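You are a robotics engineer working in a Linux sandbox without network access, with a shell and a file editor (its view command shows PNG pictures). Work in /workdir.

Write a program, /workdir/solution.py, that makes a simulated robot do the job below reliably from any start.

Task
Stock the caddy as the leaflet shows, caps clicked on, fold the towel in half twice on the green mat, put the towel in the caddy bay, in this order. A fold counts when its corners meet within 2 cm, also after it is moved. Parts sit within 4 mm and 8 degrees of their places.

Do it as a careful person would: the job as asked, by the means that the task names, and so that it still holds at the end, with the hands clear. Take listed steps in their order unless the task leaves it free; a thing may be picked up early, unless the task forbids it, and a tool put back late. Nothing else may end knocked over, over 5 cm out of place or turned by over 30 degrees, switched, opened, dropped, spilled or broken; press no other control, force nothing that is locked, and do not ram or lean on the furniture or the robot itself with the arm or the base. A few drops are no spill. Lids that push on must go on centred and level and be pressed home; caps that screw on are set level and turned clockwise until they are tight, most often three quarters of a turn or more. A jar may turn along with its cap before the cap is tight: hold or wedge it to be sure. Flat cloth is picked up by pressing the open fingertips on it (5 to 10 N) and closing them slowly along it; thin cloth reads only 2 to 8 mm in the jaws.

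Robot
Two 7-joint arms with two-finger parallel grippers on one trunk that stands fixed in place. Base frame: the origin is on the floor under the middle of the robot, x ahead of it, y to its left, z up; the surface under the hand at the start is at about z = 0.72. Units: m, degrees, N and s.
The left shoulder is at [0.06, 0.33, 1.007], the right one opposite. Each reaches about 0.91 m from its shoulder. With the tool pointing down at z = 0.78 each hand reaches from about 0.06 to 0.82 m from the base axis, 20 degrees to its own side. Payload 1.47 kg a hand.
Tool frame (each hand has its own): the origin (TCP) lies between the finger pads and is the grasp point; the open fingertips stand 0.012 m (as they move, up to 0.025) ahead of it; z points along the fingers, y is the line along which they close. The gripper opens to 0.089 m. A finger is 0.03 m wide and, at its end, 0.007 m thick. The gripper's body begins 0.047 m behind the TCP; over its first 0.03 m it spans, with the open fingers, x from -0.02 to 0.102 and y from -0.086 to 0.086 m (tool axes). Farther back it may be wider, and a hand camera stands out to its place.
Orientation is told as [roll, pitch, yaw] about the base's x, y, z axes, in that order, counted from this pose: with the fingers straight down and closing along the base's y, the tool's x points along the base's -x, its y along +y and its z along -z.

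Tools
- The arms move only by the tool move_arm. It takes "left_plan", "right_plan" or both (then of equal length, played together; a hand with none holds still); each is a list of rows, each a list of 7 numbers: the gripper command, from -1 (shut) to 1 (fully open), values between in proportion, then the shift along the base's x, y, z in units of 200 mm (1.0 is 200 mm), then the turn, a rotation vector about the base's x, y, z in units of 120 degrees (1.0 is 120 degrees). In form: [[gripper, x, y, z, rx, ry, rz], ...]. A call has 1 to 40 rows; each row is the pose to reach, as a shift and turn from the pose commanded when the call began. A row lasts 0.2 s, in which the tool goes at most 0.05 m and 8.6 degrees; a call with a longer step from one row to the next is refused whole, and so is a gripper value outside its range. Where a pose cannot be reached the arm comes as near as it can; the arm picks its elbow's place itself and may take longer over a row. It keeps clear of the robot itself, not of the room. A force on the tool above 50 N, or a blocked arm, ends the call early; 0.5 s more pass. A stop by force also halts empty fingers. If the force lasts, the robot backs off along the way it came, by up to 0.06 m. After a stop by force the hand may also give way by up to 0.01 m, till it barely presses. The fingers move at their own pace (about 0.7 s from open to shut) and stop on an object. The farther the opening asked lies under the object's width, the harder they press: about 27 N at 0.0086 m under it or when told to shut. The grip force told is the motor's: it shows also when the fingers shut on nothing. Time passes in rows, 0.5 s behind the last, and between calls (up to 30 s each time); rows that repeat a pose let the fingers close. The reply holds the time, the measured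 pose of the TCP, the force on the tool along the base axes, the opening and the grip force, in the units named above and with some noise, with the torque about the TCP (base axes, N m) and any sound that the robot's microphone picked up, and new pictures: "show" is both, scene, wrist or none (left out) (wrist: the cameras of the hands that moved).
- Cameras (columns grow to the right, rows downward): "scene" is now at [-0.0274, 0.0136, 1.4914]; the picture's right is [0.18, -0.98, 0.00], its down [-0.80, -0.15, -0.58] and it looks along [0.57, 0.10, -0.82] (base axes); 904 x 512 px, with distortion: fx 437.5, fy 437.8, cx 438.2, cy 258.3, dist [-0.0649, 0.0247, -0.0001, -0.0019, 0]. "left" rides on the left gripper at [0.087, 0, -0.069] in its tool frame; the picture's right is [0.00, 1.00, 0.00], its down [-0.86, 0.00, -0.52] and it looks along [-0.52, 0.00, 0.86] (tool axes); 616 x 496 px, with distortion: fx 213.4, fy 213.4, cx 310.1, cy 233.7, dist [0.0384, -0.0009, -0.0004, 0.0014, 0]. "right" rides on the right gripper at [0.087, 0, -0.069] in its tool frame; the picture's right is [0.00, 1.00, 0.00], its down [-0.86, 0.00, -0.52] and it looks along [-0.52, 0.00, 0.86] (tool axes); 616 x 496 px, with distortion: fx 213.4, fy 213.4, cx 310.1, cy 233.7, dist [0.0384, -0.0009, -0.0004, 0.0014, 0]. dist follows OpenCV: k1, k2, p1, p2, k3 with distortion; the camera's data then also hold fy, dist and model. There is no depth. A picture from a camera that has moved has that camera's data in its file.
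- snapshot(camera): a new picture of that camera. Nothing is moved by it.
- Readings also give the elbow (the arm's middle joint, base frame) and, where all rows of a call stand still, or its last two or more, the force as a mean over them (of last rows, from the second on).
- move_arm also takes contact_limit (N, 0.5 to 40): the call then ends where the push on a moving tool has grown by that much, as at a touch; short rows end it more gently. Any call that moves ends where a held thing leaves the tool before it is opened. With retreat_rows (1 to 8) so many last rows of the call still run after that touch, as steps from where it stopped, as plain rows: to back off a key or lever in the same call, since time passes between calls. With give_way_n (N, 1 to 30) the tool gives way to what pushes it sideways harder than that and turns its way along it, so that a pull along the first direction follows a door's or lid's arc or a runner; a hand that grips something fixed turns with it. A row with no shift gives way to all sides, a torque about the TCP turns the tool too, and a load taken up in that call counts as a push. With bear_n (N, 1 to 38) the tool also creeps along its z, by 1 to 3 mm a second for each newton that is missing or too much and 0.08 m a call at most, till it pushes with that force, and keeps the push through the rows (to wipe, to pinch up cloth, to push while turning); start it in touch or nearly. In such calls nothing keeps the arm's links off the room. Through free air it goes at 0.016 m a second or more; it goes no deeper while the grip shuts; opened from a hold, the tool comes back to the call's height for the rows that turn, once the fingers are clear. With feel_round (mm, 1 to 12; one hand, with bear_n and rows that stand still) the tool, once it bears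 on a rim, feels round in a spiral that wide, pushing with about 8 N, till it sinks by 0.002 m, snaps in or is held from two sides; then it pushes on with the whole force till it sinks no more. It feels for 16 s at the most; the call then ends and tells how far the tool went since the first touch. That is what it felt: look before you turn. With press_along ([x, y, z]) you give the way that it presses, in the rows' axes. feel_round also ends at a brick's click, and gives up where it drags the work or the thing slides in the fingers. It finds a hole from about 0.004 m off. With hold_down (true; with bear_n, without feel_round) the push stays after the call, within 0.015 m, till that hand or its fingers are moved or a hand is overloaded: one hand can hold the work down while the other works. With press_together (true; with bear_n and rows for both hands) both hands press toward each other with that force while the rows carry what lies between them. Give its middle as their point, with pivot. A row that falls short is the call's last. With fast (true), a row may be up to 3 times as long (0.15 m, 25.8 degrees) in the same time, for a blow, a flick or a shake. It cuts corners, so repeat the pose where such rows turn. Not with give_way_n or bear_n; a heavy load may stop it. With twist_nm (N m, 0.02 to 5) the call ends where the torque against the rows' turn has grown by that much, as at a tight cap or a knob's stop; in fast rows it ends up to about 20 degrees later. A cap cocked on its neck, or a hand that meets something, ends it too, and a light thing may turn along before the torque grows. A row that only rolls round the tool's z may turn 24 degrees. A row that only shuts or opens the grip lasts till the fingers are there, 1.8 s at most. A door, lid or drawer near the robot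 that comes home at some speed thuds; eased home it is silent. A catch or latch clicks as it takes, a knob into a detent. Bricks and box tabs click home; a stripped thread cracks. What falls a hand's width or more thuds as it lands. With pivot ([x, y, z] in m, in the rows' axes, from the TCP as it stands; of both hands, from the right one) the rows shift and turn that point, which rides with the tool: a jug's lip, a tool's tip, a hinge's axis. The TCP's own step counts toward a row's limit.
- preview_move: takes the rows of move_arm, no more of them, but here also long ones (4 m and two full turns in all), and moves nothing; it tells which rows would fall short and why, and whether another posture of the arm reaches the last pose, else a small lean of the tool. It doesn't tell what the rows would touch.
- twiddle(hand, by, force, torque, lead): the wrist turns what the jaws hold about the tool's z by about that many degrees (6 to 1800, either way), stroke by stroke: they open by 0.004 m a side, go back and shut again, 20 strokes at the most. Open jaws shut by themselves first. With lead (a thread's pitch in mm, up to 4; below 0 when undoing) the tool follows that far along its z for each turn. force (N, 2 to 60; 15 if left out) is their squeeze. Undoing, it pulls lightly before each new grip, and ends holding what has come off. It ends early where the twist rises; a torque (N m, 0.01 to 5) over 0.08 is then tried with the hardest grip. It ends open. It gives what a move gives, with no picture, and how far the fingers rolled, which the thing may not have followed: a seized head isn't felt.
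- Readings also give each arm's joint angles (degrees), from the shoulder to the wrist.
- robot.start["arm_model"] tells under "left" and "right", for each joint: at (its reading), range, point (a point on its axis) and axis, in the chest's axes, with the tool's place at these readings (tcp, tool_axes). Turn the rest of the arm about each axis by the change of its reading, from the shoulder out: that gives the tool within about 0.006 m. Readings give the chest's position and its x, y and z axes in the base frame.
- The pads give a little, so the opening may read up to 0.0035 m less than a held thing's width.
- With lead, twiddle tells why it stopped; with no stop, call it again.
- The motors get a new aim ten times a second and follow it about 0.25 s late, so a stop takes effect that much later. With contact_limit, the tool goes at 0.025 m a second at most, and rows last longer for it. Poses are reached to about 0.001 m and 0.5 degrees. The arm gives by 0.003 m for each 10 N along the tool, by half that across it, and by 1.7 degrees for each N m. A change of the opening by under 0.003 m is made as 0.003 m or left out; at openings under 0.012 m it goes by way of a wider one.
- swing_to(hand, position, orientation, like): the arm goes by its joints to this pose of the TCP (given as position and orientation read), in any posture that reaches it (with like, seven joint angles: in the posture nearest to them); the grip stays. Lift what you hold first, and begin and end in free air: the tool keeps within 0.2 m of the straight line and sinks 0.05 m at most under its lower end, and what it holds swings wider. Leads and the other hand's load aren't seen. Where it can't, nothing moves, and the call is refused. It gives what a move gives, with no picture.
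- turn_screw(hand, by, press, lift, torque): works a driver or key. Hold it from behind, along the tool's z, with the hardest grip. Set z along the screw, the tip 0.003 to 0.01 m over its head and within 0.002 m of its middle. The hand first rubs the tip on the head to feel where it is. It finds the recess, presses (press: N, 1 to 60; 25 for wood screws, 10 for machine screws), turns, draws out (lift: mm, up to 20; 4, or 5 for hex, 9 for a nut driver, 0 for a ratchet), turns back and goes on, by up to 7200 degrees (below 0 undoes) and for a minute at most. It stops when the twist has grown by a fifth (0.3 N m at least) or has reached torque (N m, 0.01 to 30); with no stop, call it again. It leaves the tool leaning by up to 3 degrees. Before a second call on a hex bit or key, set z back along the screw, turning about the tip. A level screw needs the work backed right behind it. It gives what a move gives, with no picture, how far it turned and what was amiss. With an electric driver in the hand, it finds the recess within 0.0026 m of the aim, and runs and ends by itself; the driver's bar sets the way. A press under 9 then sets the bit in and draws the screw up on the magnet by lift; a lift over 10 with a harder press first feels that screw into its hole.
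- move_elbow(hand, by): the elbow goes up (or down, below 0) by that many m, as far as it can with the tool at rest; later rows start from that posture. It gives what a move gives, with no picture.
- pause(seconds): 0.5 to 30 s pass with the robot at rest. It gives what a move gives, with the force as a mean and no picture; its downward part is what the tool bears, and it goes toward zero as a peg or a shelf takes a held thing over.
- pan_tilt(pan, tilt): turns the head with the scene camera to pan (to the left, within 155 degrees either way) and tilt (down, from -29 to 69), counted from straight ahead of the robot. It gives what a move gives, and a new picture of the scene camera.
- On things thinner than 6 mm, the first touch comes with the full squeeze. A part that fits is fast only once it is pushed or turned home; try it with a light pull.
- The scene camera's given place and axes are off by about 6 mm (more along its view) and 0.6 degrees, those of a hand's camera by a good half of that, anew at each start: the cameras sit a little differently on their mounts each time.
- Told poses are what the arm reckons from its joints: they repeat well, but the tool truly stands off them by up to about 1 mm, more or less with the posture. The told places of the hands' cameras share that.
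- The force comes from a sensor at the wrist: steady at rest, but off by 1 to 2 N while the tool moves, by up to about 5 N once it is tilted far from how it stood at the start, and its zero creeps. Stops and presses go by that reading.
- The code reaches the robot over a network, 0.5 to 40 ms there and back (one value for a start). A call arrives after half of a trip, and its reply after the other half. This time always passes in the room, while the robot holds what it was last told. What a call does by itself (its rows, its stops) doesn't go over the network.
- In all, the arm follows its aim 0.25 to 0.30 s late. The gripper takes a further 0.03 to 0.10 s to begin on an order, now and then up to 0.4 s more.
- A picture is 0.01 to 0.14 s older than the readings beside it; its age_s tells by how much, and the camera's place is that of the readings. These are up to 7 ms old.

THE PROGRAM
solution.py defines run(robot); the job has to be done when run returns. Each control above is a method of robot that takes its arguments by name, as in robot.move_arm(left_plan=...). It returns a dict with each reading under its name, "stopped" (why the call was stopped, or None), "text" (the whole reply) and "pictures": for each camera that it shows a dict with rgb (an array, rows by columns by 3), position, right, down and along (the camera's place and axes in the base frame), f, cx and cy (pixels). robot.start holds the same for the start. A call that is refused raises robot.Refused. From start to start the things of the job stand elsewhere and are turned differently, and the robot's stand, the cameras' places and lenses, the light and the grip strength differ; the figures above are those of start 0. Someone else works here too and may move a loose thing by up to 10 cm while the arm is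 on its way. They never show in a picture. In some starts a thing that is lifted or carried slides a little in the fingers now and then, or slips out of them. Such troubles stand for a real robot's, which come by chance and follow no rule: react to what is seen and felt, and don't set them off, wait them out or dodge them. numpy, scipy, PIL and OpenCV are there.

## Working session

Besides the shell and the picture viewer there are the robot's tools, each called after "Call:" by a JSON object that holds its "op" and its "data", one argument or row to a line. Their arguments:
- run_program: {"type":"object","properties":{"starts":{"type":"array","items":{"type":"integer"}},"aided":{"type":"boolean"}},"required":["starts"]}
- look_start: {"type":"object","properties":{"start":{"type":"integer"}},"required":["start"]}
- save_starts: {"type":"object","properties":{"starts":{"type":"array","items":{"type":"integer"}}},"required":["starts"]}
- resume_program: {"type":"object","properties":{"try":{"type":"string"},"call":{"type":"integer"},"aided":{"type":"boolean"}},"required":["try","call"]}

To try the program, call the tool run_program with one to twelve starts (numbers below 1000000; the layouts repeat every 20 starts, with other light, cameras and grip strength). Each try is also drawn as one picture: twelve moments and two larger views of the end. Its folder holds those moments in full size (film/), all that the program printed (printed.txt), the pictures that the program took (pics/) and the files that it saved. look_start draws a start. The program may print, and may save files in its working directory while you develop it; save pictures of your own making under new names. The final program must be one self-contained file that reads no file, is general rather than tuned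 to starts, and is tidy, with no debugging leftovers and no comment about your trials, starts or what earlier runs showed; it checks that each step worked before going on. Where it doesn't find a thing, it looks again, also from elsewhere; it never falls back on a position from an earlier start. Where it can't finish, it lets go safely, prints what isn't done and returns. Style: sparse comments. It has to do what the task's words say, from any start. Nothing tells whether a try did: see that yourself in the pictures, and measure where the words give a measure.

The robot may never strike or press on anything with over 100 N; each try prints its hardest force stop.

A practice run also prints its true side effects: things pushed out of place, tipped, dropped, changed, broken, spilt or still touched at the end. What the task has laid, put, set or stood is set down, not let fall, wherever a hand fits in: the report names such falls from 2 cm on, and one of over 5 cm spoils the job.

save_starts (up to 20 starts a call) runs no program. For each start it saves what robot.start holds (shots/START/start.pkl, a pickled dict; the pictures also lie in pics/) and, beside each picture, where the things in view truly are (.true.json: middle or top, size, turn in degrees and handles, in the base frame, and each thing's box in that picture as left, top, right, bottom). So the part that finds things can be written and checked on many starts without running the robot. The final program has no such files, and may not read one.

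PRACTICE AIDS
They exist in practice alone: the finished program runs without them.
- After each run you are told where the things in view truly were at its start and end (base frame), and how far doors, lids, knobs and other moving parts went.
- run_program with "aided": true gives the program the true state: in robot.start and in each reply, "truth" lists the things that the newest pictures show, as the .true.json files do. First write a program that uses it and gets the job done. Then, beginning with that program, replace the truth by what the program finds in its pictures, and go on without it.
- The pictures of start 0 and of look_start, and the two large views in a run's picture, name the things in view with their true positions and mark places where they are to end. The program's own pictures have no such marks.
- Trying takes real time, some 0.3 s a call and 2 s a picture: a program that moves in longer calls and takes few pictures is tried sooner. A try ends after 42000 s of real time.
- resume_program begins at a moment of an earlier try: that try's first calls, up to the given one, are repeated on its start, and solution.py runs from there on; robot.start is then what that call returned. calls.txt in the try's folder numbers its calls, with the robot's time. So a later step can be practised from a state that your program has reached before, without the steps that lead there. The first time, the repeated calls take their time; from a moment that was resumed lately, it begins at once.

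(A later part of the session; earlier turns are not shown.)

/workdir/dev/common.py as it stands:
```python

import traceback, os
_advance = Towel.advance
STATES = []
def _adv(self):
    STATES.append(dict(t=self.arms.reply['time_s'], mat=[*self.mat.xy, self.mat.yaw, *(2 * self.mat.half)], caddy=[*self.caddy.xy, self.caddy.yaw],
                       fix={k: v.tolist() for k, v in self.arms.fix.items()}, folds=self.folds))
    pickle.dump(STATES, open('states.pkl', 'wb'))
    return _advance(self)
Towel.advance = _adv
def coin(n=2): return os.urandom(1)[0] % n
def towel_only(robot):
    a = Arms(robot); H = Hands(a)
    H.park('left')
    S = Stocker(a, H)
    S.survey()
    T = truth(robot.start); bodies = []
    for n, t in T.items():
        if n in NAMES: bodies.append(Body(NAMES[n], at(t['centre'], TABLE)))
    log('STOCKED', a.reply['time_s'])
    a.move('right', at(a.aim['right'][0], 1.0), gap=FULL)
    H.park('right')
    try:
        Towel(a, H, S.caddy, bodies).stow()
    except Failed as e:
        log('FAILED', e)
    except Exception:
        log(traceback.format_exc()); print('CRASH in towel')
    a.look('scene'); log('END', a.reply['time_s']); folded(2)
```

```bash
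cd /workdir && wc -l src/*.py dev/e43.py dev/dbg.py dev/common.py
```

```text
    67 src/00_head.py
   185 src/10_motion.py
   140 src/20_caddy.py
   305 src/30_parts.py
    95 src/35_grips.py
   170 src/40_mat.py
    71 src/50_cloth.py
   385 src/60_towel.py
   417 src/70_stock.py
   159 dev/e43.py
   111 dev/dbg.py
    29 dev/common.py
  2134 total
```

```bash
cd /workdir && cat src/60_towel.py
```

```text
# ---------------------------------------------------------------- the towel

LONG, SHORT = 0.36, 0.3
HOLDS = 0.0012
HIGH = 0.98
PITCH = 25
HEM = 0.045
CAMERA = 0.087
# Compass directions that suit the arms' reach: of the towel drawn out, its diagonal, its length when spread, the first crease.
TRAIL, DIAGONAL, SPREAD, CREASE = 42, 105, -15, 120
# How two hands stand on a line from the right to the left one: each nose's turn from that line, and the pitch.
FACING = ((-180, PITCH), (0, PITCH))
HANGING = ((-180, 0), (0, 0))
AHEAD = ((-135, PITCH), (-45, PITCH))
IN_LINE = ((0, 0), (0, 45))
APART = ((0, -15), (0, 20))
IN_BAY = ((0, -25), (0, 0))


def over(point, height, nose, pitch, roll=0):
    """The stance that has the fingers' lowest corners at a height over the mat."""
    return at(point, MAT + height + FINGER * abs(toward(pitch)[1])), nose, pitch, roll


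def pair(middle, height, line, span, form, roll=0):
    return {hand: over(middle + side * toward(line) * span / 2, height, line + turn, pitch, roll)
            for (hand, side), (turn, pitch) in zip(SIDES.items(), form)}


class Towel:
    def __init__(self, arms, hands, caddy, bodies):
        self.arms, self.hands, self.caddy, self.bodies = arms, hands, caddy, bodies
        self.mat, self.holding, self.folds = None, set(), 0

    def go(self, ways, **options):
        arms, hands = self.arms, self.hands
        hands.go(ways, **options)
        if any(arms.opening(hand) < HOLDS for hand in self.holding):
            raise Missed('the towel slipped out')
        if 'contact_limit' not in options and any(np.linalg.norm(hands.tip(h) - way[-1][0]) > 0.015 for h, way in ways.items()):
            raise Missed('a hand did not get there')

    def both(self, stances, **options):
        self.go({hand: [stance[hand] for stance in stances] for hand in HANDS}, **options)

    def enter(self, stances):
        for hand, (tip, nose, pitch, _) in stances.items():
            if hand in self.hands.parked and not self.hands.enter(hand, at(tip, HIGH), nose, pitch):
                raise Missed('a hand did not get there')

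    def has_room(self, hand, stance, gap):
        pos, rot = self.hands.pose(hand, *stance)
        joints = self.arms.chain[hand].posture(pos, rot)
        points = pos + 0.01 * UP + np.vstack(hand_points(gap)) @ tool_axes(rot).T
        return joints is not None and abs(joints[6]) < 150 and room_for(points, self.bodies, self.caddy) > 0.01

    def held(self):
        """The middle, direction and length of the line between the fingertips."""
        left, right = (self.hands.tip(hand)[:2] for hand in HANDS)
        return (left + right) / 2, heading(left - right), np.linalg.norm(left - right)

    def withdraw(self, which=HANDS):
        hands = self.hands
        busy = [hand for hand in which if hand not in hands.parked]
        if busy:
            hands.go({hand: [(at(hands.tip(hand), max(HIGH, hands.tip(hand)[2])),)] for hand in busy})
        for hand in busy[::-1] * 2:
            hands.park(hand)

    def survey(self):
        """Find the mat, and learn from its edges how the cameras are mounted."""
        arms, hands = self.arms, self.hands
        for turn in (0, 20, -20):
            if turn:
                arms.robot.pan_tilt(pan=10 + turn, tilt=55)
            views = {'scene': [arms.look('scene')]}
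            rough = spot_mat(views['scene'][0])
            if rough:
                break
        else:
            raise Failed('the mat was not found')
        for hand, side in SIDES.items():
            stances = [(at(rough.world(uv), z), side * nose, 0) for uv, z, nose in (
                ((-0.13, 0.1 * side - 0.04), HIGH, -50), ((-0.1, -0.06), 0.92, 30), ((-0.06, 0.05 * side - 0.02), HIGH, 100))]
            if hands.enter(hand, *stances[0]):
                views[hand] = [arms.look(hand)]
                for stance in stances[1:]:
                    hands.go({hand: [stance]})
                    views[hand].append(arms.look(hand))
            self.withdraw()
        self.mat, fixes = fit_mat(views, rough)
        arms.fix.update(fixes)
        log('mat', self.mat.xy.round(4), round(self.mat.yaw, 2), (self.mat.half * 2).round(4), {k: v.round(4).tolist() for k, v in fixes.items()})

    def outline(self):
        return towel_in(self.arms.look('scene'), self.mat.world([0, -0.2]), (0.3, 0.44), 0.002)

    def unmoved(self, outline):
        """Make sure that no mat shows where the towel was."""
        view = self.arms.look('scene')
        shift = 0.008 * np.array([toward(angle) for angle in range(0, 360, 90)])
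        bare = (view.sample(green_map(view), lifted(outline.points[::7, None] + shift, MAT)) > 0.5).all(1)
        if bare.mean() > 0.01:
            raise Missed('the towel was moved')

    def sight(self, corners):
        """Look straight down on corners, {hand: (point, outward direction, nose)}; returns where they are."""
        stances = {hand: over(point - CAMERA * toward(nose), 0.05, nose, 0) for hand, (point, _, nose) in corners.items()}
        self.enter(stances)
        self.go({hand: [stance] for hand, stance in stances.items()}, gap=0.03)
        seen = [towel_in(self.arms.look(hand), point, 0.07, 0.001).corner(outward) for hand, (point, outward, _) in corners.items()]
        for (hand, (point, *_)), corner in zip(corners.items(), seen):
            rec('sight', hand=hand, guess=point, seen=corner)
        if any(np.linalg.norm(corner - point) > 0.04 for corner, (point, *_) in zip(seen, corners.values())):
            raise Missed('the towel is not where it was')
        return seen

    def feel(self, hand, point, nose):
        """The height at which the tilted edge of the shut fingers comes to rest on a point."""
        tip, ground = point + FINGER * toward(PITCH)[0] * toward(nose), self.caddy.ground(point) - MAT
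        way = [over(tip, ground + height, nose, PITCH) for height in (0.025, 0.012, 0.004, -0.003, -0.003, -0.003)]
        now = self.hands.tip(hand)
        self.go({hand: [(at(now, max(now[2], way[0][0][2])),), *way]}, gap=0)
        pos, rot = self.arms.pose(hand)
        return (pos + hand_points(0)[0] @ tool_axes(rot).T)[:, 2].min()

    def pinch(self, stances, gap, anchor=np.zeros(2)):
        """Pinch up the cloth under the stances; with an anchor direction, the finger on that side stands still."""
        arms = self.arms
        press = {'bear_n': 5.5, 'press_along': [0, 0, -1]}
        self.go({hand: [stance] for hand, stance in stances.items()}, gap=gap, step=0.02)
        arms.play({hand: [(*arms.aim[hand], gap)] * 5 for hand in stances}, **press)
        arms.play({hand: [(arms.aim[hand][0] + at(anchor * (gap - rest) / 2, 0), arms.aim[hand][1], rest)
                          for rest in np.linspace(gap, 0.015, 10)[1:]] for hand in stances}, **press)
        arms.play({hand: [(arms.aim[hand][0] + 0.005 * UP, arms.aim[hand][1], rest) for rest in (0.015, 0.015, 0)]
                   for hand in stances})
        self.hands.go({hand: [(self.hands.tip(hand) + 0.02 * UP,)] for hand in stances}, step=0.015)
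        self.holding |= {hand for hand in stances if arms.opening(hand) >= HOLDS}
        log('   pinch', arms.reply['time_s'], {h: arms.opening(h) for h in stances})
        return self.holding >= set(stances)

    def let_go(self, which, gap=0.04):
        """Open, and draw the fingers back along the pinched ridge."""
        hands = self.hands
        self.holding -= set(which)
        self.arms.play({hand: [(*self.arms.aim[hand], gap)] for hand in which})
        hands.go({hand: [(hands.tip(hand) + at(-back * toward(hands.bearing[hand][0]), up),)
                         for back, up in ((0.015, 0.012), (0.03, 0.07))] for hand in which}, step=0.02)

    def put_down(self):
        """Lay on the mat whatever the hands still hold."""
        hands = self.hands
        self.holding = {hand for hand in self.holding if self.arms.opening(hand) >= HOLDS}
        self.withdraw([hand for hand in HANDS if hand not in self.holding])
        if self.holding:
            tips = {hand: hands.tip(hand) for hand in self.holding}
            middle = np.mean(list(tips.values()), 0)
            shift = self.mat.world(np.clip(self.mat.local(middle[:2]), -0.13, 0.13)) - middle[:2]
            if np.linalg.norm(shift) > 0.03:
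                hands.go({hand: [(at(tip, 1.05),), (at(tip[:2] + shift, 1.05),)] for hand, tip in tips.items()})
            for z, options in ((min(middle[2], MAT + 0.08), {}), (MAT + 0.025, {'contact_limit': 6})):
                hands.go({hand: [(at(hands.tip(hand), z),)] for hand in tips}, **options)
            self.let_go(list(tips))

    # Spreading

    def stance_at(self, hand, tip, height, inset=0.02, skew=0):
        point, inward = tip
        outward = heading(point - self.arms.chain[hand].shoulder[:2])
        nose = outward + np.clip(wrap(inward + skew - outward), -135, 135)
        return over(point + inset * toward(inward + skew / 3) + FINGER * toward(nose), height, nose, PITCH)

    def scoop(self, hand, tip, skew=0):
        """Pinch a tip of the towel, (point, direction of the cloth), after a close look."""
        point, *bearing = self.stance_at(hand, tip, 0)
        self.enter({hand: (point + [0, 0.1 * SIDES[hand], 0], *bearing)})
        self.go({hand: [self.stance_at(hand, tip, 0.12, 0, skew)]}, gap=0.06)
        for inset in (0.02, 0.025, 0.03):
            self.go({hand: [self.stance_at(hand, tip, 0.05, 0, skew)]}, gap=0.06)
            seen = towel_in(self.arms.look(hand), tip[0], 0.045, 0.001).tip(tip[1] + skew)
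            log('  scoop', hand, seen[0].round(3), round(seen[1]), 'from', tip[0].round(3), round(tip[1]), nearest(seen[0]))
            if np.linalg.norm(seen[0] - tip[0]) > 0.04:
                raise Missed('the towel is not where it was')
            self.go({hand: [self.stance_at(hand, seen, 0.04, inset, skew)]})
            if self.pinch({hand: self.stance_at(hand, seen, 0.004, inset, skew)}, 0.06):
                return
        raise Missed('the fingers caught no cloth')

    def pluck(self, outline, inwards):
        """Pinch up the top layer with the left hand, a little inside the sharpest tip where it has room."""
        tips = sorted((outline.tip(inward) for inward in inwards), key=lambda tip: abs(outline.angle(tip[0]) - 80))
        spots = [(outline.near(point + 0.07 * toward(inward), 0.025), inward) for point, inward in tips]
        stances = (over(patch.mean(0), 0.008, inward + turn, pitch) for patch, inward in spots if len(patch)
                   for pitch in (PITCH, 0) for turn in (0, 30, -30, 60, -60, 90, -90, 180))
        for tip, *bearing in itertools.islice((stance for stance in stances if self.has_room('left', stance, 0.06)), 3):
            self.enter({'left': (tip, *bearing)})
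            self.go({'left': [(at(self.hands.tip('left'), HIGH),), (at(tip, HIGH), *bearing), (tip + 0.04 * UP,)]}, gap=0.06)
            rec('pluck', tip=tip, bearing=bearing)
            if self.pinch({'left': (tip, *bearing)}, 0.06):
                return
        raise Missed('the fingers caught no cloth')

    def trail(self):
        """Let the towel hang from the left hand, and draw it out on the mat; returns the tip that hung lowest."""
        hands = self.hands
        start, way = self.mat.world([-0.225, -0.2]), toward(TRAIL)
        tip, nose = hands.tip('left'), hands.bearing['left'][0]
        round_caddy = [over((start[0], tip[1]), 0.42, nose, 0)] * bool(tip[1] < start[1] - 0.03)
        self.go({'left': [(at(tip, HIGH), nose, 0), *round_caddy, over(start, 0.47, -120, 0)]})
        self.go({'left': [over(start + s * way, height, -120, 0) for s, height in ((0.04, 0.42), (0.4, 0.17), (0.53, 0.025))]}, step=0.03)
        return towel_in(self.arms.look('scene'), start + 0.2 * way, 0.25, 0.002).tip(TRAIL)

    def stretch(self, middle, height, line, most, form, limit):
        """Draw the hands apart until the cloth between them is taut; returns the span that leaves it just slack."""
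        self.both([pair(middle, height, line, most, form)], step=0.005, contact_limit=limit)
        log('   span', round(self.held()[2], 3), [self.arms.opening(h) for h in HANDS])
        return self.held()[2] - 0.002 * limit

    def opposite_corners(self):
        """Take two opposite corners: the tip that hangs lowest is a corner, and from that one the opposite corner."""
        for turn in range(4):
            tip = self.trail()
            log('  tail', round(np.linalg.norm(tip[0] - self.hands.tip('left')[:2]), 3), round(tip[1]), nearest(tip[0]))
            if turn and np.linalg.norm(tip[0] - self.hands.tip('left')[:2]) > 0.38:
                return self.scoop('right', tip)
            self.let_go(['left'])
            self.go({'left': [(at(self.hands.tip('left'), MAT + 0.16),)]})
            self.scoop('left', tip)
        raise Missed('no corner of the towel came free')

    def short_edge(self):
        """Lay the towel down folded along its diagonal, and move one hand to the free corner that lies on top."""
        end, way = self.mat.world([0.04, 0.04]), toward(DIAGONAL - 90)
        middle, line, span = self.held()
        span = min(span, 0.38)
        self.both([pair(middle, 0.17, line, span, HANGING), pair(end - 0.26 * way, 0.28, DIAGONAL, span, HANGING)])
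        span = self.stretch(end - 0.26 * way, 0.28, DIAGONAL, 0.46, HANGING, 3)
        self.both([pair(end - s * way, height, DIAGONAL, span, HANGING) for s, height in
                   ((0.28, 0.24), (0.24, 0.2), (0.14, 0.15), (0.06, 0.09), (0, 0.018))], step=0.03)
        view = self.arms.look('scene')
        outline = towel_in(view, end - 0.17 * way, 0.13, 0.002)
        tips = {hand: outline.tip(DIAGONAL - 90 + 25 * side) for hand, side in SIDES.items()}
        middle = (tips['left'][0] + tips['right'][0]) / 2 + 0.05 * way
        seams = {hand: seam(view, middle, heading(self.hands.tip(hand)[:2] - tips[hand][0])) for hand in HANDS}
        tip = tips['right' if seams['right'] > 0.9 * seams['left'] else 'left']
        hand = max(HANDS, key=lambda hand: np.linalg.norm(self.hands.tip(hand)[:2] - tip[0]))
        log('  seams', {h: round(1000 * float(v)) for h, v in seams.items()}, hand, [nearest(t[0]) for t in tips.values()])
        self.let_go([hand])
        self.scoop(hand, tip, -30 * SIDES[hand])

    def lay_out(self):
        """Let the towel hang from the ends of a short edge, and lay it out toward the robot."""
        end, way = self.mat.world([-0.165, 0.045]), toward(SPREAD)
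        middle, line, span = self.held()
        span = min(span, 0.24)
        self.both([pair(middle + 0.06 * way, 0.17, line, span, AHEAD), pair(end + 0.31 * way, 0.38, SPREAD + 90, span, AHEAD)], step=0.03)
        span = self.stretch(end + 0.31 * way, 0.38, SPREAD + 90, 0.35, AHEAD, 1.5)
        self.both([pair(end + s * way, height, SPREAD + 90, span, AHEAD) for s, height in
                   ((0.34, 0.34), (0.32, 0.295), (0.24, 0.235), (0.14, 0.155), (0.04, 0.06), (0, 0.01))], step=0.03)
        self.let_go(HANDS, 0.03)

    # Folding

    def fold_once(self, quad):
        """Pinch the middles of the long edges, so that the halves hang together, and lay them down."""
        seen = self.sight({hand: (corner, quad.axis + 45 * side, quad.axis + 20 * side)
                           for (hand, side), corner in zip(SIDES.items(), quad.front)})
        left, right = (corner + unit(near - far) * self.half for corner, far, near in zip(seen, quad.front, quad.back))
        rec('fold1', left=left, right=right, half=self.half)
        middle, line, span = (left + right) / 2, heading(left - right), np.linalg.norm(left - right) - 0.014 - 2 * FINGER
        self.both([pair(middle, 0.08, line, span + 0.06, FACING), pair(middle, 0.04, line, span, FACING)], gap=0.05)
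        self.unmoved(quad.outline)
        if not self.pinch(pair(middle, 0.004, line, span, FACING), 0.05):
            raise Missed('the fingers caught no cloth')
        way = toward(CREASE + 90)
        start = self.mat.world([-0.06, -0.005]) - 0.11 * way
        self.both([pair(middle, 0.115, line, span, FACING), pair(start - 0.015 * way, 0.2, CREASE, span, FACING)], step=0.03)
        span = self.stretch(start - 0.015 * way, 0.2, CREASE, SHORT, FACING, 1.5)
        self.both([pair(start + s * way, height, CREASE, span, FACING) for s, height in
                   ((0, 0.154), (0.03, 0.129), (0.165, 0.019), (0.175, 0.007))], step=0.02)
        self.let_go(HANDS, 0.022)

    def hem(self, edge, outline):
        """Gather the edge between two points with both hands, all layers together, leaving the rest as it lies."""
        line = heading(edge[0] - edge[1])
        way = toward(line + 90)
        left, right = (end - side * toward(line) * (0.012 + FINGER * toward(pitch)[0])
                       for end, side, (_, pitch) in zip(edge, SIDES.values(), IN_LINE))
        middle, span = (left + right) / 2 + (HEM - 0.03) * way, np.linalg.norm(left - right)
        self.go({'left': [pair(middle, 0.05, line, span, IN_LINE)['left']]}, gap=0.06)
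        self.enter(pair(middle, 0, line, span + 0.1, IN_LINE))
        self.both([pair(middle, 0.04, line, span, IN_LINE, 5)], gap=0.06)
        self.unmoved(outline)
        if not self.pinch(pair(middle, 0.004, line, span, IN_LINE, 5), 0.06, way):
            raise Missed('the fingers caught no cloth')

    def comb(self, middle, height, line, span, form, way):
        """Open, and stroke the gathered edge flat."""
        self.holding = set()
        self.arms.play({hand: [(*self.arms.aim[hand], 0.04)] for hand in HANDS})
        self.both([pair(middle + s * way, height + up, line, span, form) for s, up in ((0, 0.004), (0.08, 0))], step=0.01)
        self.both([pair(middle + 0.08 * way, height + 0.04, line, span, form)])

    def pat(self, middle, line, span, form):
        arms = self.arms
        self.both([pair(middle, height, line, span, form) for height in (0.06, 0.015)], gap=0, step=0.02)
        arms.play({hand: [(*arms.aim[hand], 0)] * 12 for hand in HANDS}, bear_n=18, press_along=[0, 0, -1])
        self.both([pair(middle, 0.06, line, span, form)], step=0.02)

    def fold_twice(self, quad):
        """Lay one end of the strip over onto the other."""
        (goal,), (start,) = (self.sight({'left': (quad.corners[k], quad.axis + turn, quad.axis - 90)}) for k, turn in ((3, -45), (2, -135)))
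        turned = heading(quad.corners[3] - quad.corners[0])
        self.hem([start, start + quad.corners[1] - quad.corners[2]], quad.outline)
        middle, line, span = self.held()
        way = toward(turned + 90)
        end = goal + (middle - start) @ toward(line) * toward(turned) - self.short * way
        radius = np.linalg.norm(end - middle) / 2
        mark(self, 'hem', short=self.short, line=line, turned=turned, goal=goal, start=start)
        self.both([pair(middle + (end - middle) * (1 - toward(angle)[0]) / 2, 0.015 + 0.85 * radius * toward(angle)[1],
                        line + (turned - line) * angle / 180, span, IN_LINE) for angle in range(30, 180, 20)], step=0.02)
        mark(self, 'placed')
        self.comb(end, 0.015, turned, span, IN_LINE, way)
        mark(self, 'combed')
        self.pat(end + (self.short - 0.016) * way, turned, span + 0.015, IN_LINE)

    def carry(self, quad):
        """Take the folded towel by its crease and lay it in the bay, the same side up."""
        self.hem(quad, APART, 10)
        middle, line, span = self.held()
        bay = self.caddy.world(BAY)
        across = (self.caddy.yaw + 90) % 180
        way = toward(across - 90)
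        self.both([pair(middle + s * toward(line + 90), height, line, span, APART) for s, height in ((0.03, 0.1), (0.05, 0.2))]
                  + [pair(bay - 0.085 * way + s * toward(across), height, across, span, IN_BAY) for s, height in ((0.1, 0.2), (0, 0.17))], step=0.03)
        spread_of(self.arms, 'hang')
        self.both([pair(bay + s * way, height, across, span, IN_BAY) for s, height in
                   ((-0.1, 0.135), (-0.075, 0.112), (-0.03, 0.07), (0.005, 0.03), (0.025, 0.02))], step=0.015)
        spread_of(self.arms, 'laid', 'right')
        self.holding = set()
        self.arms.play({hand: [(*self.arms.aim[hand], 0.03)] for hand in HANDS})
        self.both([pair(bay + s * way, height, across, span, IN_BAY) for s, height in ((0.028, 0.035), (0.025, 0.07))], step=0.015)
        spread_of(self.arms, 'combed', 'right')
        self.both([pair(bay, 0.26, across, span + 0.04, IN_BAY)])

    def advance(self):
        """Do what the towel needs next; True once it is in the bay."""
        outline = self.outline()
        strip, flat = outline.quad(CREASE, 0.004 * self.folds), outline.quad(SPREAD, 0)
        log('STEP', self.arms.reply['time_s'], 'folds', self.folds)
        folded(self.folds)
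        if self.folds == 2 and strip.fits((0.135, 0.17), (0.16, 0.205)):
            self.carry(strip)
            return True
        if self.folds == 1 and strip.fits((0.265, 0.32), (0.16, 0.2)):
            self.fold_twice(strip)
            self.folds = 2
            return False
        self.folds = 0
        if flat.fits((0.305, 0.38), (0.25, 0.315), 0.05, 0.035) and flat.sides[3] > 0.28:
            self.fold_once(flat)
            self.folds = 1
            return False
        self.opposite_corners(outline)
        self.short_edge()
        self.lay_out()
        return False

    def stow(self):
        self.survey()
        for _ in range(ROUNDS):
            try:
                if self.advance():
                    return self.withdraw()
            except (Missed, self.arms.robot.Refused) as reason:
                print(f'Looking again: {reason}.')
                log('MISSED', self.arms.reply['time_s'], reason)
                self.put_down()
            self.withdraw()
        raise Failed('the towel could not be folded and laid in the bay')


ROUNDS = 9
```

```bash
cd /workdir && cat src/50_cloth.py && cat dev/e43.py
```

```text
# ---------------------------------------------------------------- fingertip moves

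TIP = 0.025
FINGER = 0.015


def gentle(poses):
    return all(np.linalg.norm(b[0] - a[0]) < 0.048 and (b[1] * a[1].inv()).magnitude() < math.radians(8.2)
               for a, b in zip(poses, poses[1:]))


class Hands:
    """Moves of the fingertips. A stance is (tip, nose, pitch, roll): the compass direction of the hand's camera
    side, how far the fingers point that way, and how far to the left of it. The hands lean further where their
    reach needs it."""

    def __init__(self, arms):
        self.arms = arms
        self.bearing, self.parked = {}, set()

    def tip(self, hand):
        pos, rot = self.arms.aim[hand]
        return pos - rot.apply(UP) * TIP

    def pose(self, hand, tip, nose, pitch, roll=0):
        rot = lean(roll, nose + 90) * attitude(nose + 180, pitch)
        return self.eased(hand, tip + rot.apply(UP) * TIP, rot)

    def eased(self, hand, pos, rot):
        tip = pos - rot.apply(UP) * TIP
        home, axis = self.arms.chain[hand].shoulder - tip, rot.apply(UP)
        far = np.linalg.norm(home)
        least, most = np.arccos(np.clip((far ** 2 + 0.27 ** 2 - np.array([0.3, 0.695]) ** 2) / (2 * far * 0.27), -1, 0.97))
        angle = math.acos(axis @ home / far)
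        rot = Rot.from_rotvec(unit(np.cross(home, axis)) * (np.clip(angle, least, most) - angle)) * rot
        return tip + rot.apply(UP) * TIP, rot

    def enter(self, hand, tip, nose, pitch=0):
        arrived = self.arms.swing(hand, *self.pose(hand, np.array(tip, float), nose, pitch))
        if arrived:
            self.bearing[hand] = (nose, pitch, 0)
            self.parked.discard(hand)
        return arrived

    def park(self, hand):
        if hand not in self.parked and self.enter(hand, [0.3, SIDES[hand] * 0.55, 1.03], 0):
            self.parked.add(hand)
        return hand in self.parked

    def go(self, ways, step=0.04, gap=None, **options):
        """Follow ways {hand: [stance, ...]} of equal length together; a stance may be cut short."""
        arms = self.arms
        rows = {h: [(*arms.aim[h], None)] for h in ways}
        last = {h: (self.tip(h), *self.bearing[h]) for h in ways}
        for goals in zip(*ways.values()):
            goals = {h: (np.array(goal[0], float), *goal[1:], *last[h][len(goal):]) for h, goal in zip(ways, goals)}
            least = max(math.ceil(np.linalg.norm(goals[h][0] - last[h][0]) / step - 1e-6) for h in ways) or 1
            for count in range(least, least + 60):
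                legs = {h: [self.pose(h, *(a + (b - a) * t for a, b in zip(last[h], goals[h])))
                            for t in np.arange(1, count + 1) / count] for h in ways}
                if all(gentle(legs[h]) and gentle([self.pose(h, *last[h]), legs[h][0]]) for h in ways):
                    break
            for h in ways:
                if not gentle([rows[h][-1], legs[h][0]]):
                    legs[h] = arms.line(h, *legs[h][0], start=rows[h][-1]) + legs[h][1:]
                rows[h] += [(*leg[:2], arms.gap[h] if gap is None else gap) for leg in legs[h]]
            last = goals
        self.bearing.update({h: last[h][1:] for h in ways})
        return arms.play({h: rows[h][1:] for h in ways}, **options)

EVENTS = []
def rec(tag, **values):
    c = own()
    EVENTS.append(dict(tag=tag, t=TRUE.get('now'), c=c, towel=TRUE.get('towel'), shot=len(SHOTS) - 1, **values))
    pickle.dump(EVENTS, open('events.pkl', 'wb'))
def mark(T, tag, cam='right', **values):
    a = T.arms; a.look(cam)
    rec(tag, o=[a.opening(h) for h in HANDS], tips=[T.hands.tip(h) for h in HANDS], **values)
    c = own(); D = 1000 * np.linalg.norm(c[:, None] - c[None], axis=2)
    log('  ', tag, a.reply['time_s'], np.sort(D[np.triu_indices(4, 1)]).round().astype(int).tolist(), [a.opening(h) for h in HANDS])
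def spread(xy=False):
    c = own()[:, :2 if xy else 3]
    return np.sort(1000 * np.linalg.norm(c[:, None] - c[None], axis=2)[np.triu_indices(4, 1)])
def gather(T, edge, side, form, insets, steps, depth, outside, rest, force=8):
    a, H = T.arms, T.hands
    line = heading(edge[0] - edge[1]); way = side * toward(line + 90); gap = depth + outside
    feet = {h: end - s * toward(line) * (inset + FINGER * toward(pitch)[0]) + depth * way
            for (h, s), end, inset, (_, pitch) in zip(SIDES.items(), edge, insets, form)}
    def stance(h, g, height):
        turn, pitch = form[HANDS.index(h)]; step = steps[HANDS.index(h)]
        return over(feet[h] - g / 2 * way, height, line + turn, pitch, side * math.degrees(math.atan2(step, g + 0.007)))
    T.go({'left': [(at(H.tip('left'), MAT + 0.06),), stance('left', gap, 0.05)]}, gap=gap)
    T.enter({h: (stance(h, gap, 0)[0] + at(SIDES[h] * 0.05 * toward(line), 0), *stance(h, gap, 0)[1:]) for h in HANDS})
    T.go({h: [stance(h, gap, 0.04)] for h in HANDS}, gap=gap)
    T.go({h: [stance(h, gap, 0.002)] for h in HANDS}, step=0.02)
    press = {'bear_n': force, 'press_along': [0, 0, -1]}
    a.play({h: [(*a.aim[h], gap)] * 7 for h in HANDS}, **press)
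    rows = {}
    for h in HANDS:
        base = H.pose(h, *stance(h, gap, 0)); gaps = np.linspace(gap, rest, 12)
        rows[h] = []
        for g, late in zip([*gaps[1:], gaps[-1]], gaps):
            pos, rot = H.pose(h, *stance(h, g, 0))
            rows[h].append((a.aim[h][0] + pos - base[0], rot * base[1].inv() * a.aim[h][1], late))
    a.play(rows, **press)
    a.play({h: [(a.aim[h][0] + 0.005 * UP, a.aim[h][1], g) for g in (rest, rest, 0)] for h in HANDS})
    H.go({h: [(H.tip(h) + 0.02 * UP,)] for h in HANDS}, step=0.015)
    T.holding = {h for h in HANDS if a.opening(h) >= HOLDS}
    mark(T, 'gathered', line=line)
    if len(T.holding) < 2: raise Missed('the fingers caught no cloth')
V2F = ((0, -24), (0, 12))
V3F = ((0, -26), (0, 10))
def carry2(T, quad, K):
    a = T.arms
    edge = quad.back[::-1]
    gather(T, edge, 1, V2F, (0.014, 0.036), (0.004, 0.004), 0.056, 0.012, 0.015)
    middle, line, span = T.held()
    across = (T.caddy.yaw + 90) % 180; way = toward(across - 90)
    bay = T.caddy.world(BAY) + (middle - edge.mean(0)) @ toward(line) * toward(across)
    T.both([pair(middle + s * toward(line + 90), height, line, span, V2F) for s, height in ((0.03, 0.1), (0.05, 0.2))]
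           + [pair(bay - 0.085 * way + s * toward(across), height, across, span, V2F) for s, height in ((0.1, 0.2), (0, 0.17))], step=0.03)
    mark(T, 'hang', 'scene')
    T.both([pair(bay + s * way, height, across, span, V2F) for s, height in
            ((-0.1, 0.135), (-0.075, 0.112), (-0.03, 0.07), (0.005, 0.03), (0.025, 0.02))], step=0.015)
    mark(T, 'laid')
    T.holding = set()
    a.play({hand: [(*a.aim[hand], 0.03)] for hand in HANDS})
    T.both([pair(bay + s * way, height, across, span, V2F) for s, height in ((0.028, 0.035), (0.025, 0.07))], step=0.015)
    T.both([pair(bay, 0.26, across, span + 0.04, V2F)])
    return T.caddy.world(BAY) - 0.07 * way + 0.085 * toward(across), across + 45
def carry3(T, quad, K):
    a = T.arms
    edge = np.array([K, K + quad.corners[0] - quad.corners[3]])
    gather(T, edge, -1, IN_LINE, (0.012, 0.035), (0.0035, 0.0055), 0.054, 0.016, 0.013)
    middle, line, span = T.held(); into = toward(line - 90)
    across = (T.caddy.yaw + 90) % 180; way = toward(across + 90)
    bay = T.caddy.world(BAY) + ((middle - K) @ toward(line) + 0.086) * toward(across)
    T.both([pair(middle + s * into, height, line, span, IN_LINE) for s, height in ((0.03, 0.075), (0.06, 0.125), (0.07, 0.19))]
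           + [pair(bay - 0.06 * way + s * toward(across), height, across, span, V3F) for s, height in ((0.12, 0.19), (0, 0.16))], step=0.03)
    mark(T, 'hang', 'scene')
    T.both([pair(bay + s * way, height, across, span, V3F) for s, height in
            ((-0.075, 0.105), (-0.06, 0.088), (-0.02, 0.055), (0.015, 0.022), (0.022, 0.008))], step=0.015)
    mark(T, 'laid')
    T.holding = set()
    a.play({hand: [(*a.aim[hand], 0.045)] for hand in HANDS})
    T.both([pair(bay + s * way, height, across, span, V3F) for s, height in ((0.026, 0.03), (0.03, 0.08))], step=0.015)
    mark(T, 'released')
    T.both([pair(bay + 0.04 * way, height, across, span, V3F) for height in (0.06, 0.02)], gap=0, step=0.02)
    a.play({hand: [(*a.aim[hand], 0)] * 10 for hand in HANDS}, bear_n=8, press_along=[0, 0, -1])
    T.hands.go({h: [(T.hands.tip(h) + 0.08 * UP,)] for h in HANDS}, step=0.02)
    T.both([pair(bay, 0.26, across, span + 0.04, V3F)])
    return T.caddy.world(BAY) + 0.07 * way + 0.085 * toward(across), across + 45
def probes(T, hand, guess, outward):
    nose = outward - 180 * (outward > 105)
    (K,) = T.sight({hand: (guess, outward, nose)})
    mark(T, 'before probes', hand, K=K, outward=outward)
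    spots = [(45, 45), (13, 13), (8, 8)] + [(-10, -10)] * (outward < 105)
    z = []
    for spot in spots:
        point = K - turn2(outward - 45) @ spot / 1000
        pos, rot = T.hands.pose(hand, *over(point + 0.0136 * toward(nose), 0.006, nose, PITCH))
        roomy = room_for(pos + np.vstack(hand_points(0)) @ tool_axes(rot).T, T.bodies, T.caddy) > 0.002
        z.append((1000 * (T.feel(hand, point, nose) - MAT), T.arms.force(hand)[2]) if roomy else (np.nan, np.nan))
    T.go({hand: [(T.hands.tip(hand) + 0.05 * UP,)]})
    log('   probes', np.round(z, 2).tolist())
    mark(T, 'probes', hand, K=K, outward=outward, spots=spots, z=z)
    return K
T0 = {}
def advance(self):
    outline = self.outline()
    strip, flat = outline.quad(CREASE, 0.004 * min(self.folds, 2)), outline.quad(SPREAD, 0)
    log('STEP', self.arms.reply['time_s'], 'folds', self.folds)
    STATES.append(dict(t=self.arms.reply['time_s'], mat=[*self.mat.xy, self.mat.yaw, *(2 * self.mat.half)], caddy=[*self.caddy.xy, self.caddy.yaw],
                       fix={k: v.tolist() for k, v in self.arms.fix.items()}, folds=self.folds))
    pickle.dump(STATES, open('states.pkl', 'wb'))
    folded(self.folds); rec('step', folds=self.folds, strip=strip.corners, flat=flat.corners)
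    spent = self.arms.reply['time_s'] - T0.setdefault('t', self.arms.reply['time_s'])
    if spent > 680: raise Failed('time')
    self.half, self.short = 0.1795, (0.056, 0.060, 0.064)[coin(3)]
    if self.folds == 2 and strip.fits((0.12, 0.19), (0.15, 0.22), .06, .04):
        K = probes(self, 'left', strip.corners[3], strip.axis - 45)
        if spread(True)[-1] < 42:
            kind = 2 + coin()
            rec('carry', kind=kind); log('  CARRY', kind)
            guess = (carry2, carry3)[kind - 2](self, strip, K)
            self.folds = 3
            self.withdraw(['right'])
            probes(self, 'left', *guess)
            return False
    if self.folds == 1 and strip.fits((0.25, 0.33), (0.15, 0.215), .05, .035) and spread()[1] < 36:
        self.fold_twice(strip)
        self.folds = 2
        return False
    inwards = {0: range(-120, 121, 15), 3: [-45, 0, -90]}.get(self.folds, [CREASE - 225])
    self.folds = 0
    if flat.fits((0.305, 0.38), (0.25, 0.315), 0.05, 0.035) and flat.sides[3] > 0.28:
        self.fold_once(flat)
        self.folds = 1
        return False
    if spent > 420: raise Failed('time')
    self.pluck(outline, inwards)
    self.opposite_corners()
    self.short_edge()
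    self.lay_out()
    return False
Towel.advance = advance
ROUNDS = 30

def run(robot):
    a = Arms(robot); H = Hands(a)
    H.park('left')
    S = Stocker(a, H)
    try:
        S.stock()
    except Failed as e:
        print('FAILED', e); log('FAILED', e)
    except Exception:
        log(traceback.format_exc()); print('CRASH in stock')
    log('STOCKED', a.reply['time_s'])
    a.move('right', at(a.aim['right'][0], 1.0), gap=FULL)
    H.park('right')
    try:
        if a.reply['time_s'] < 700: Towel(a, H, S.caddy, list(S.bodies.values())).stow()
    except Failed as e:
        log('FAILED', e)
    except Exception:
        log(traceback.format_exc()); print('CRASH in towel')
    a.look('scene'); log('END', a.reply['time_s']); folded(2)
```

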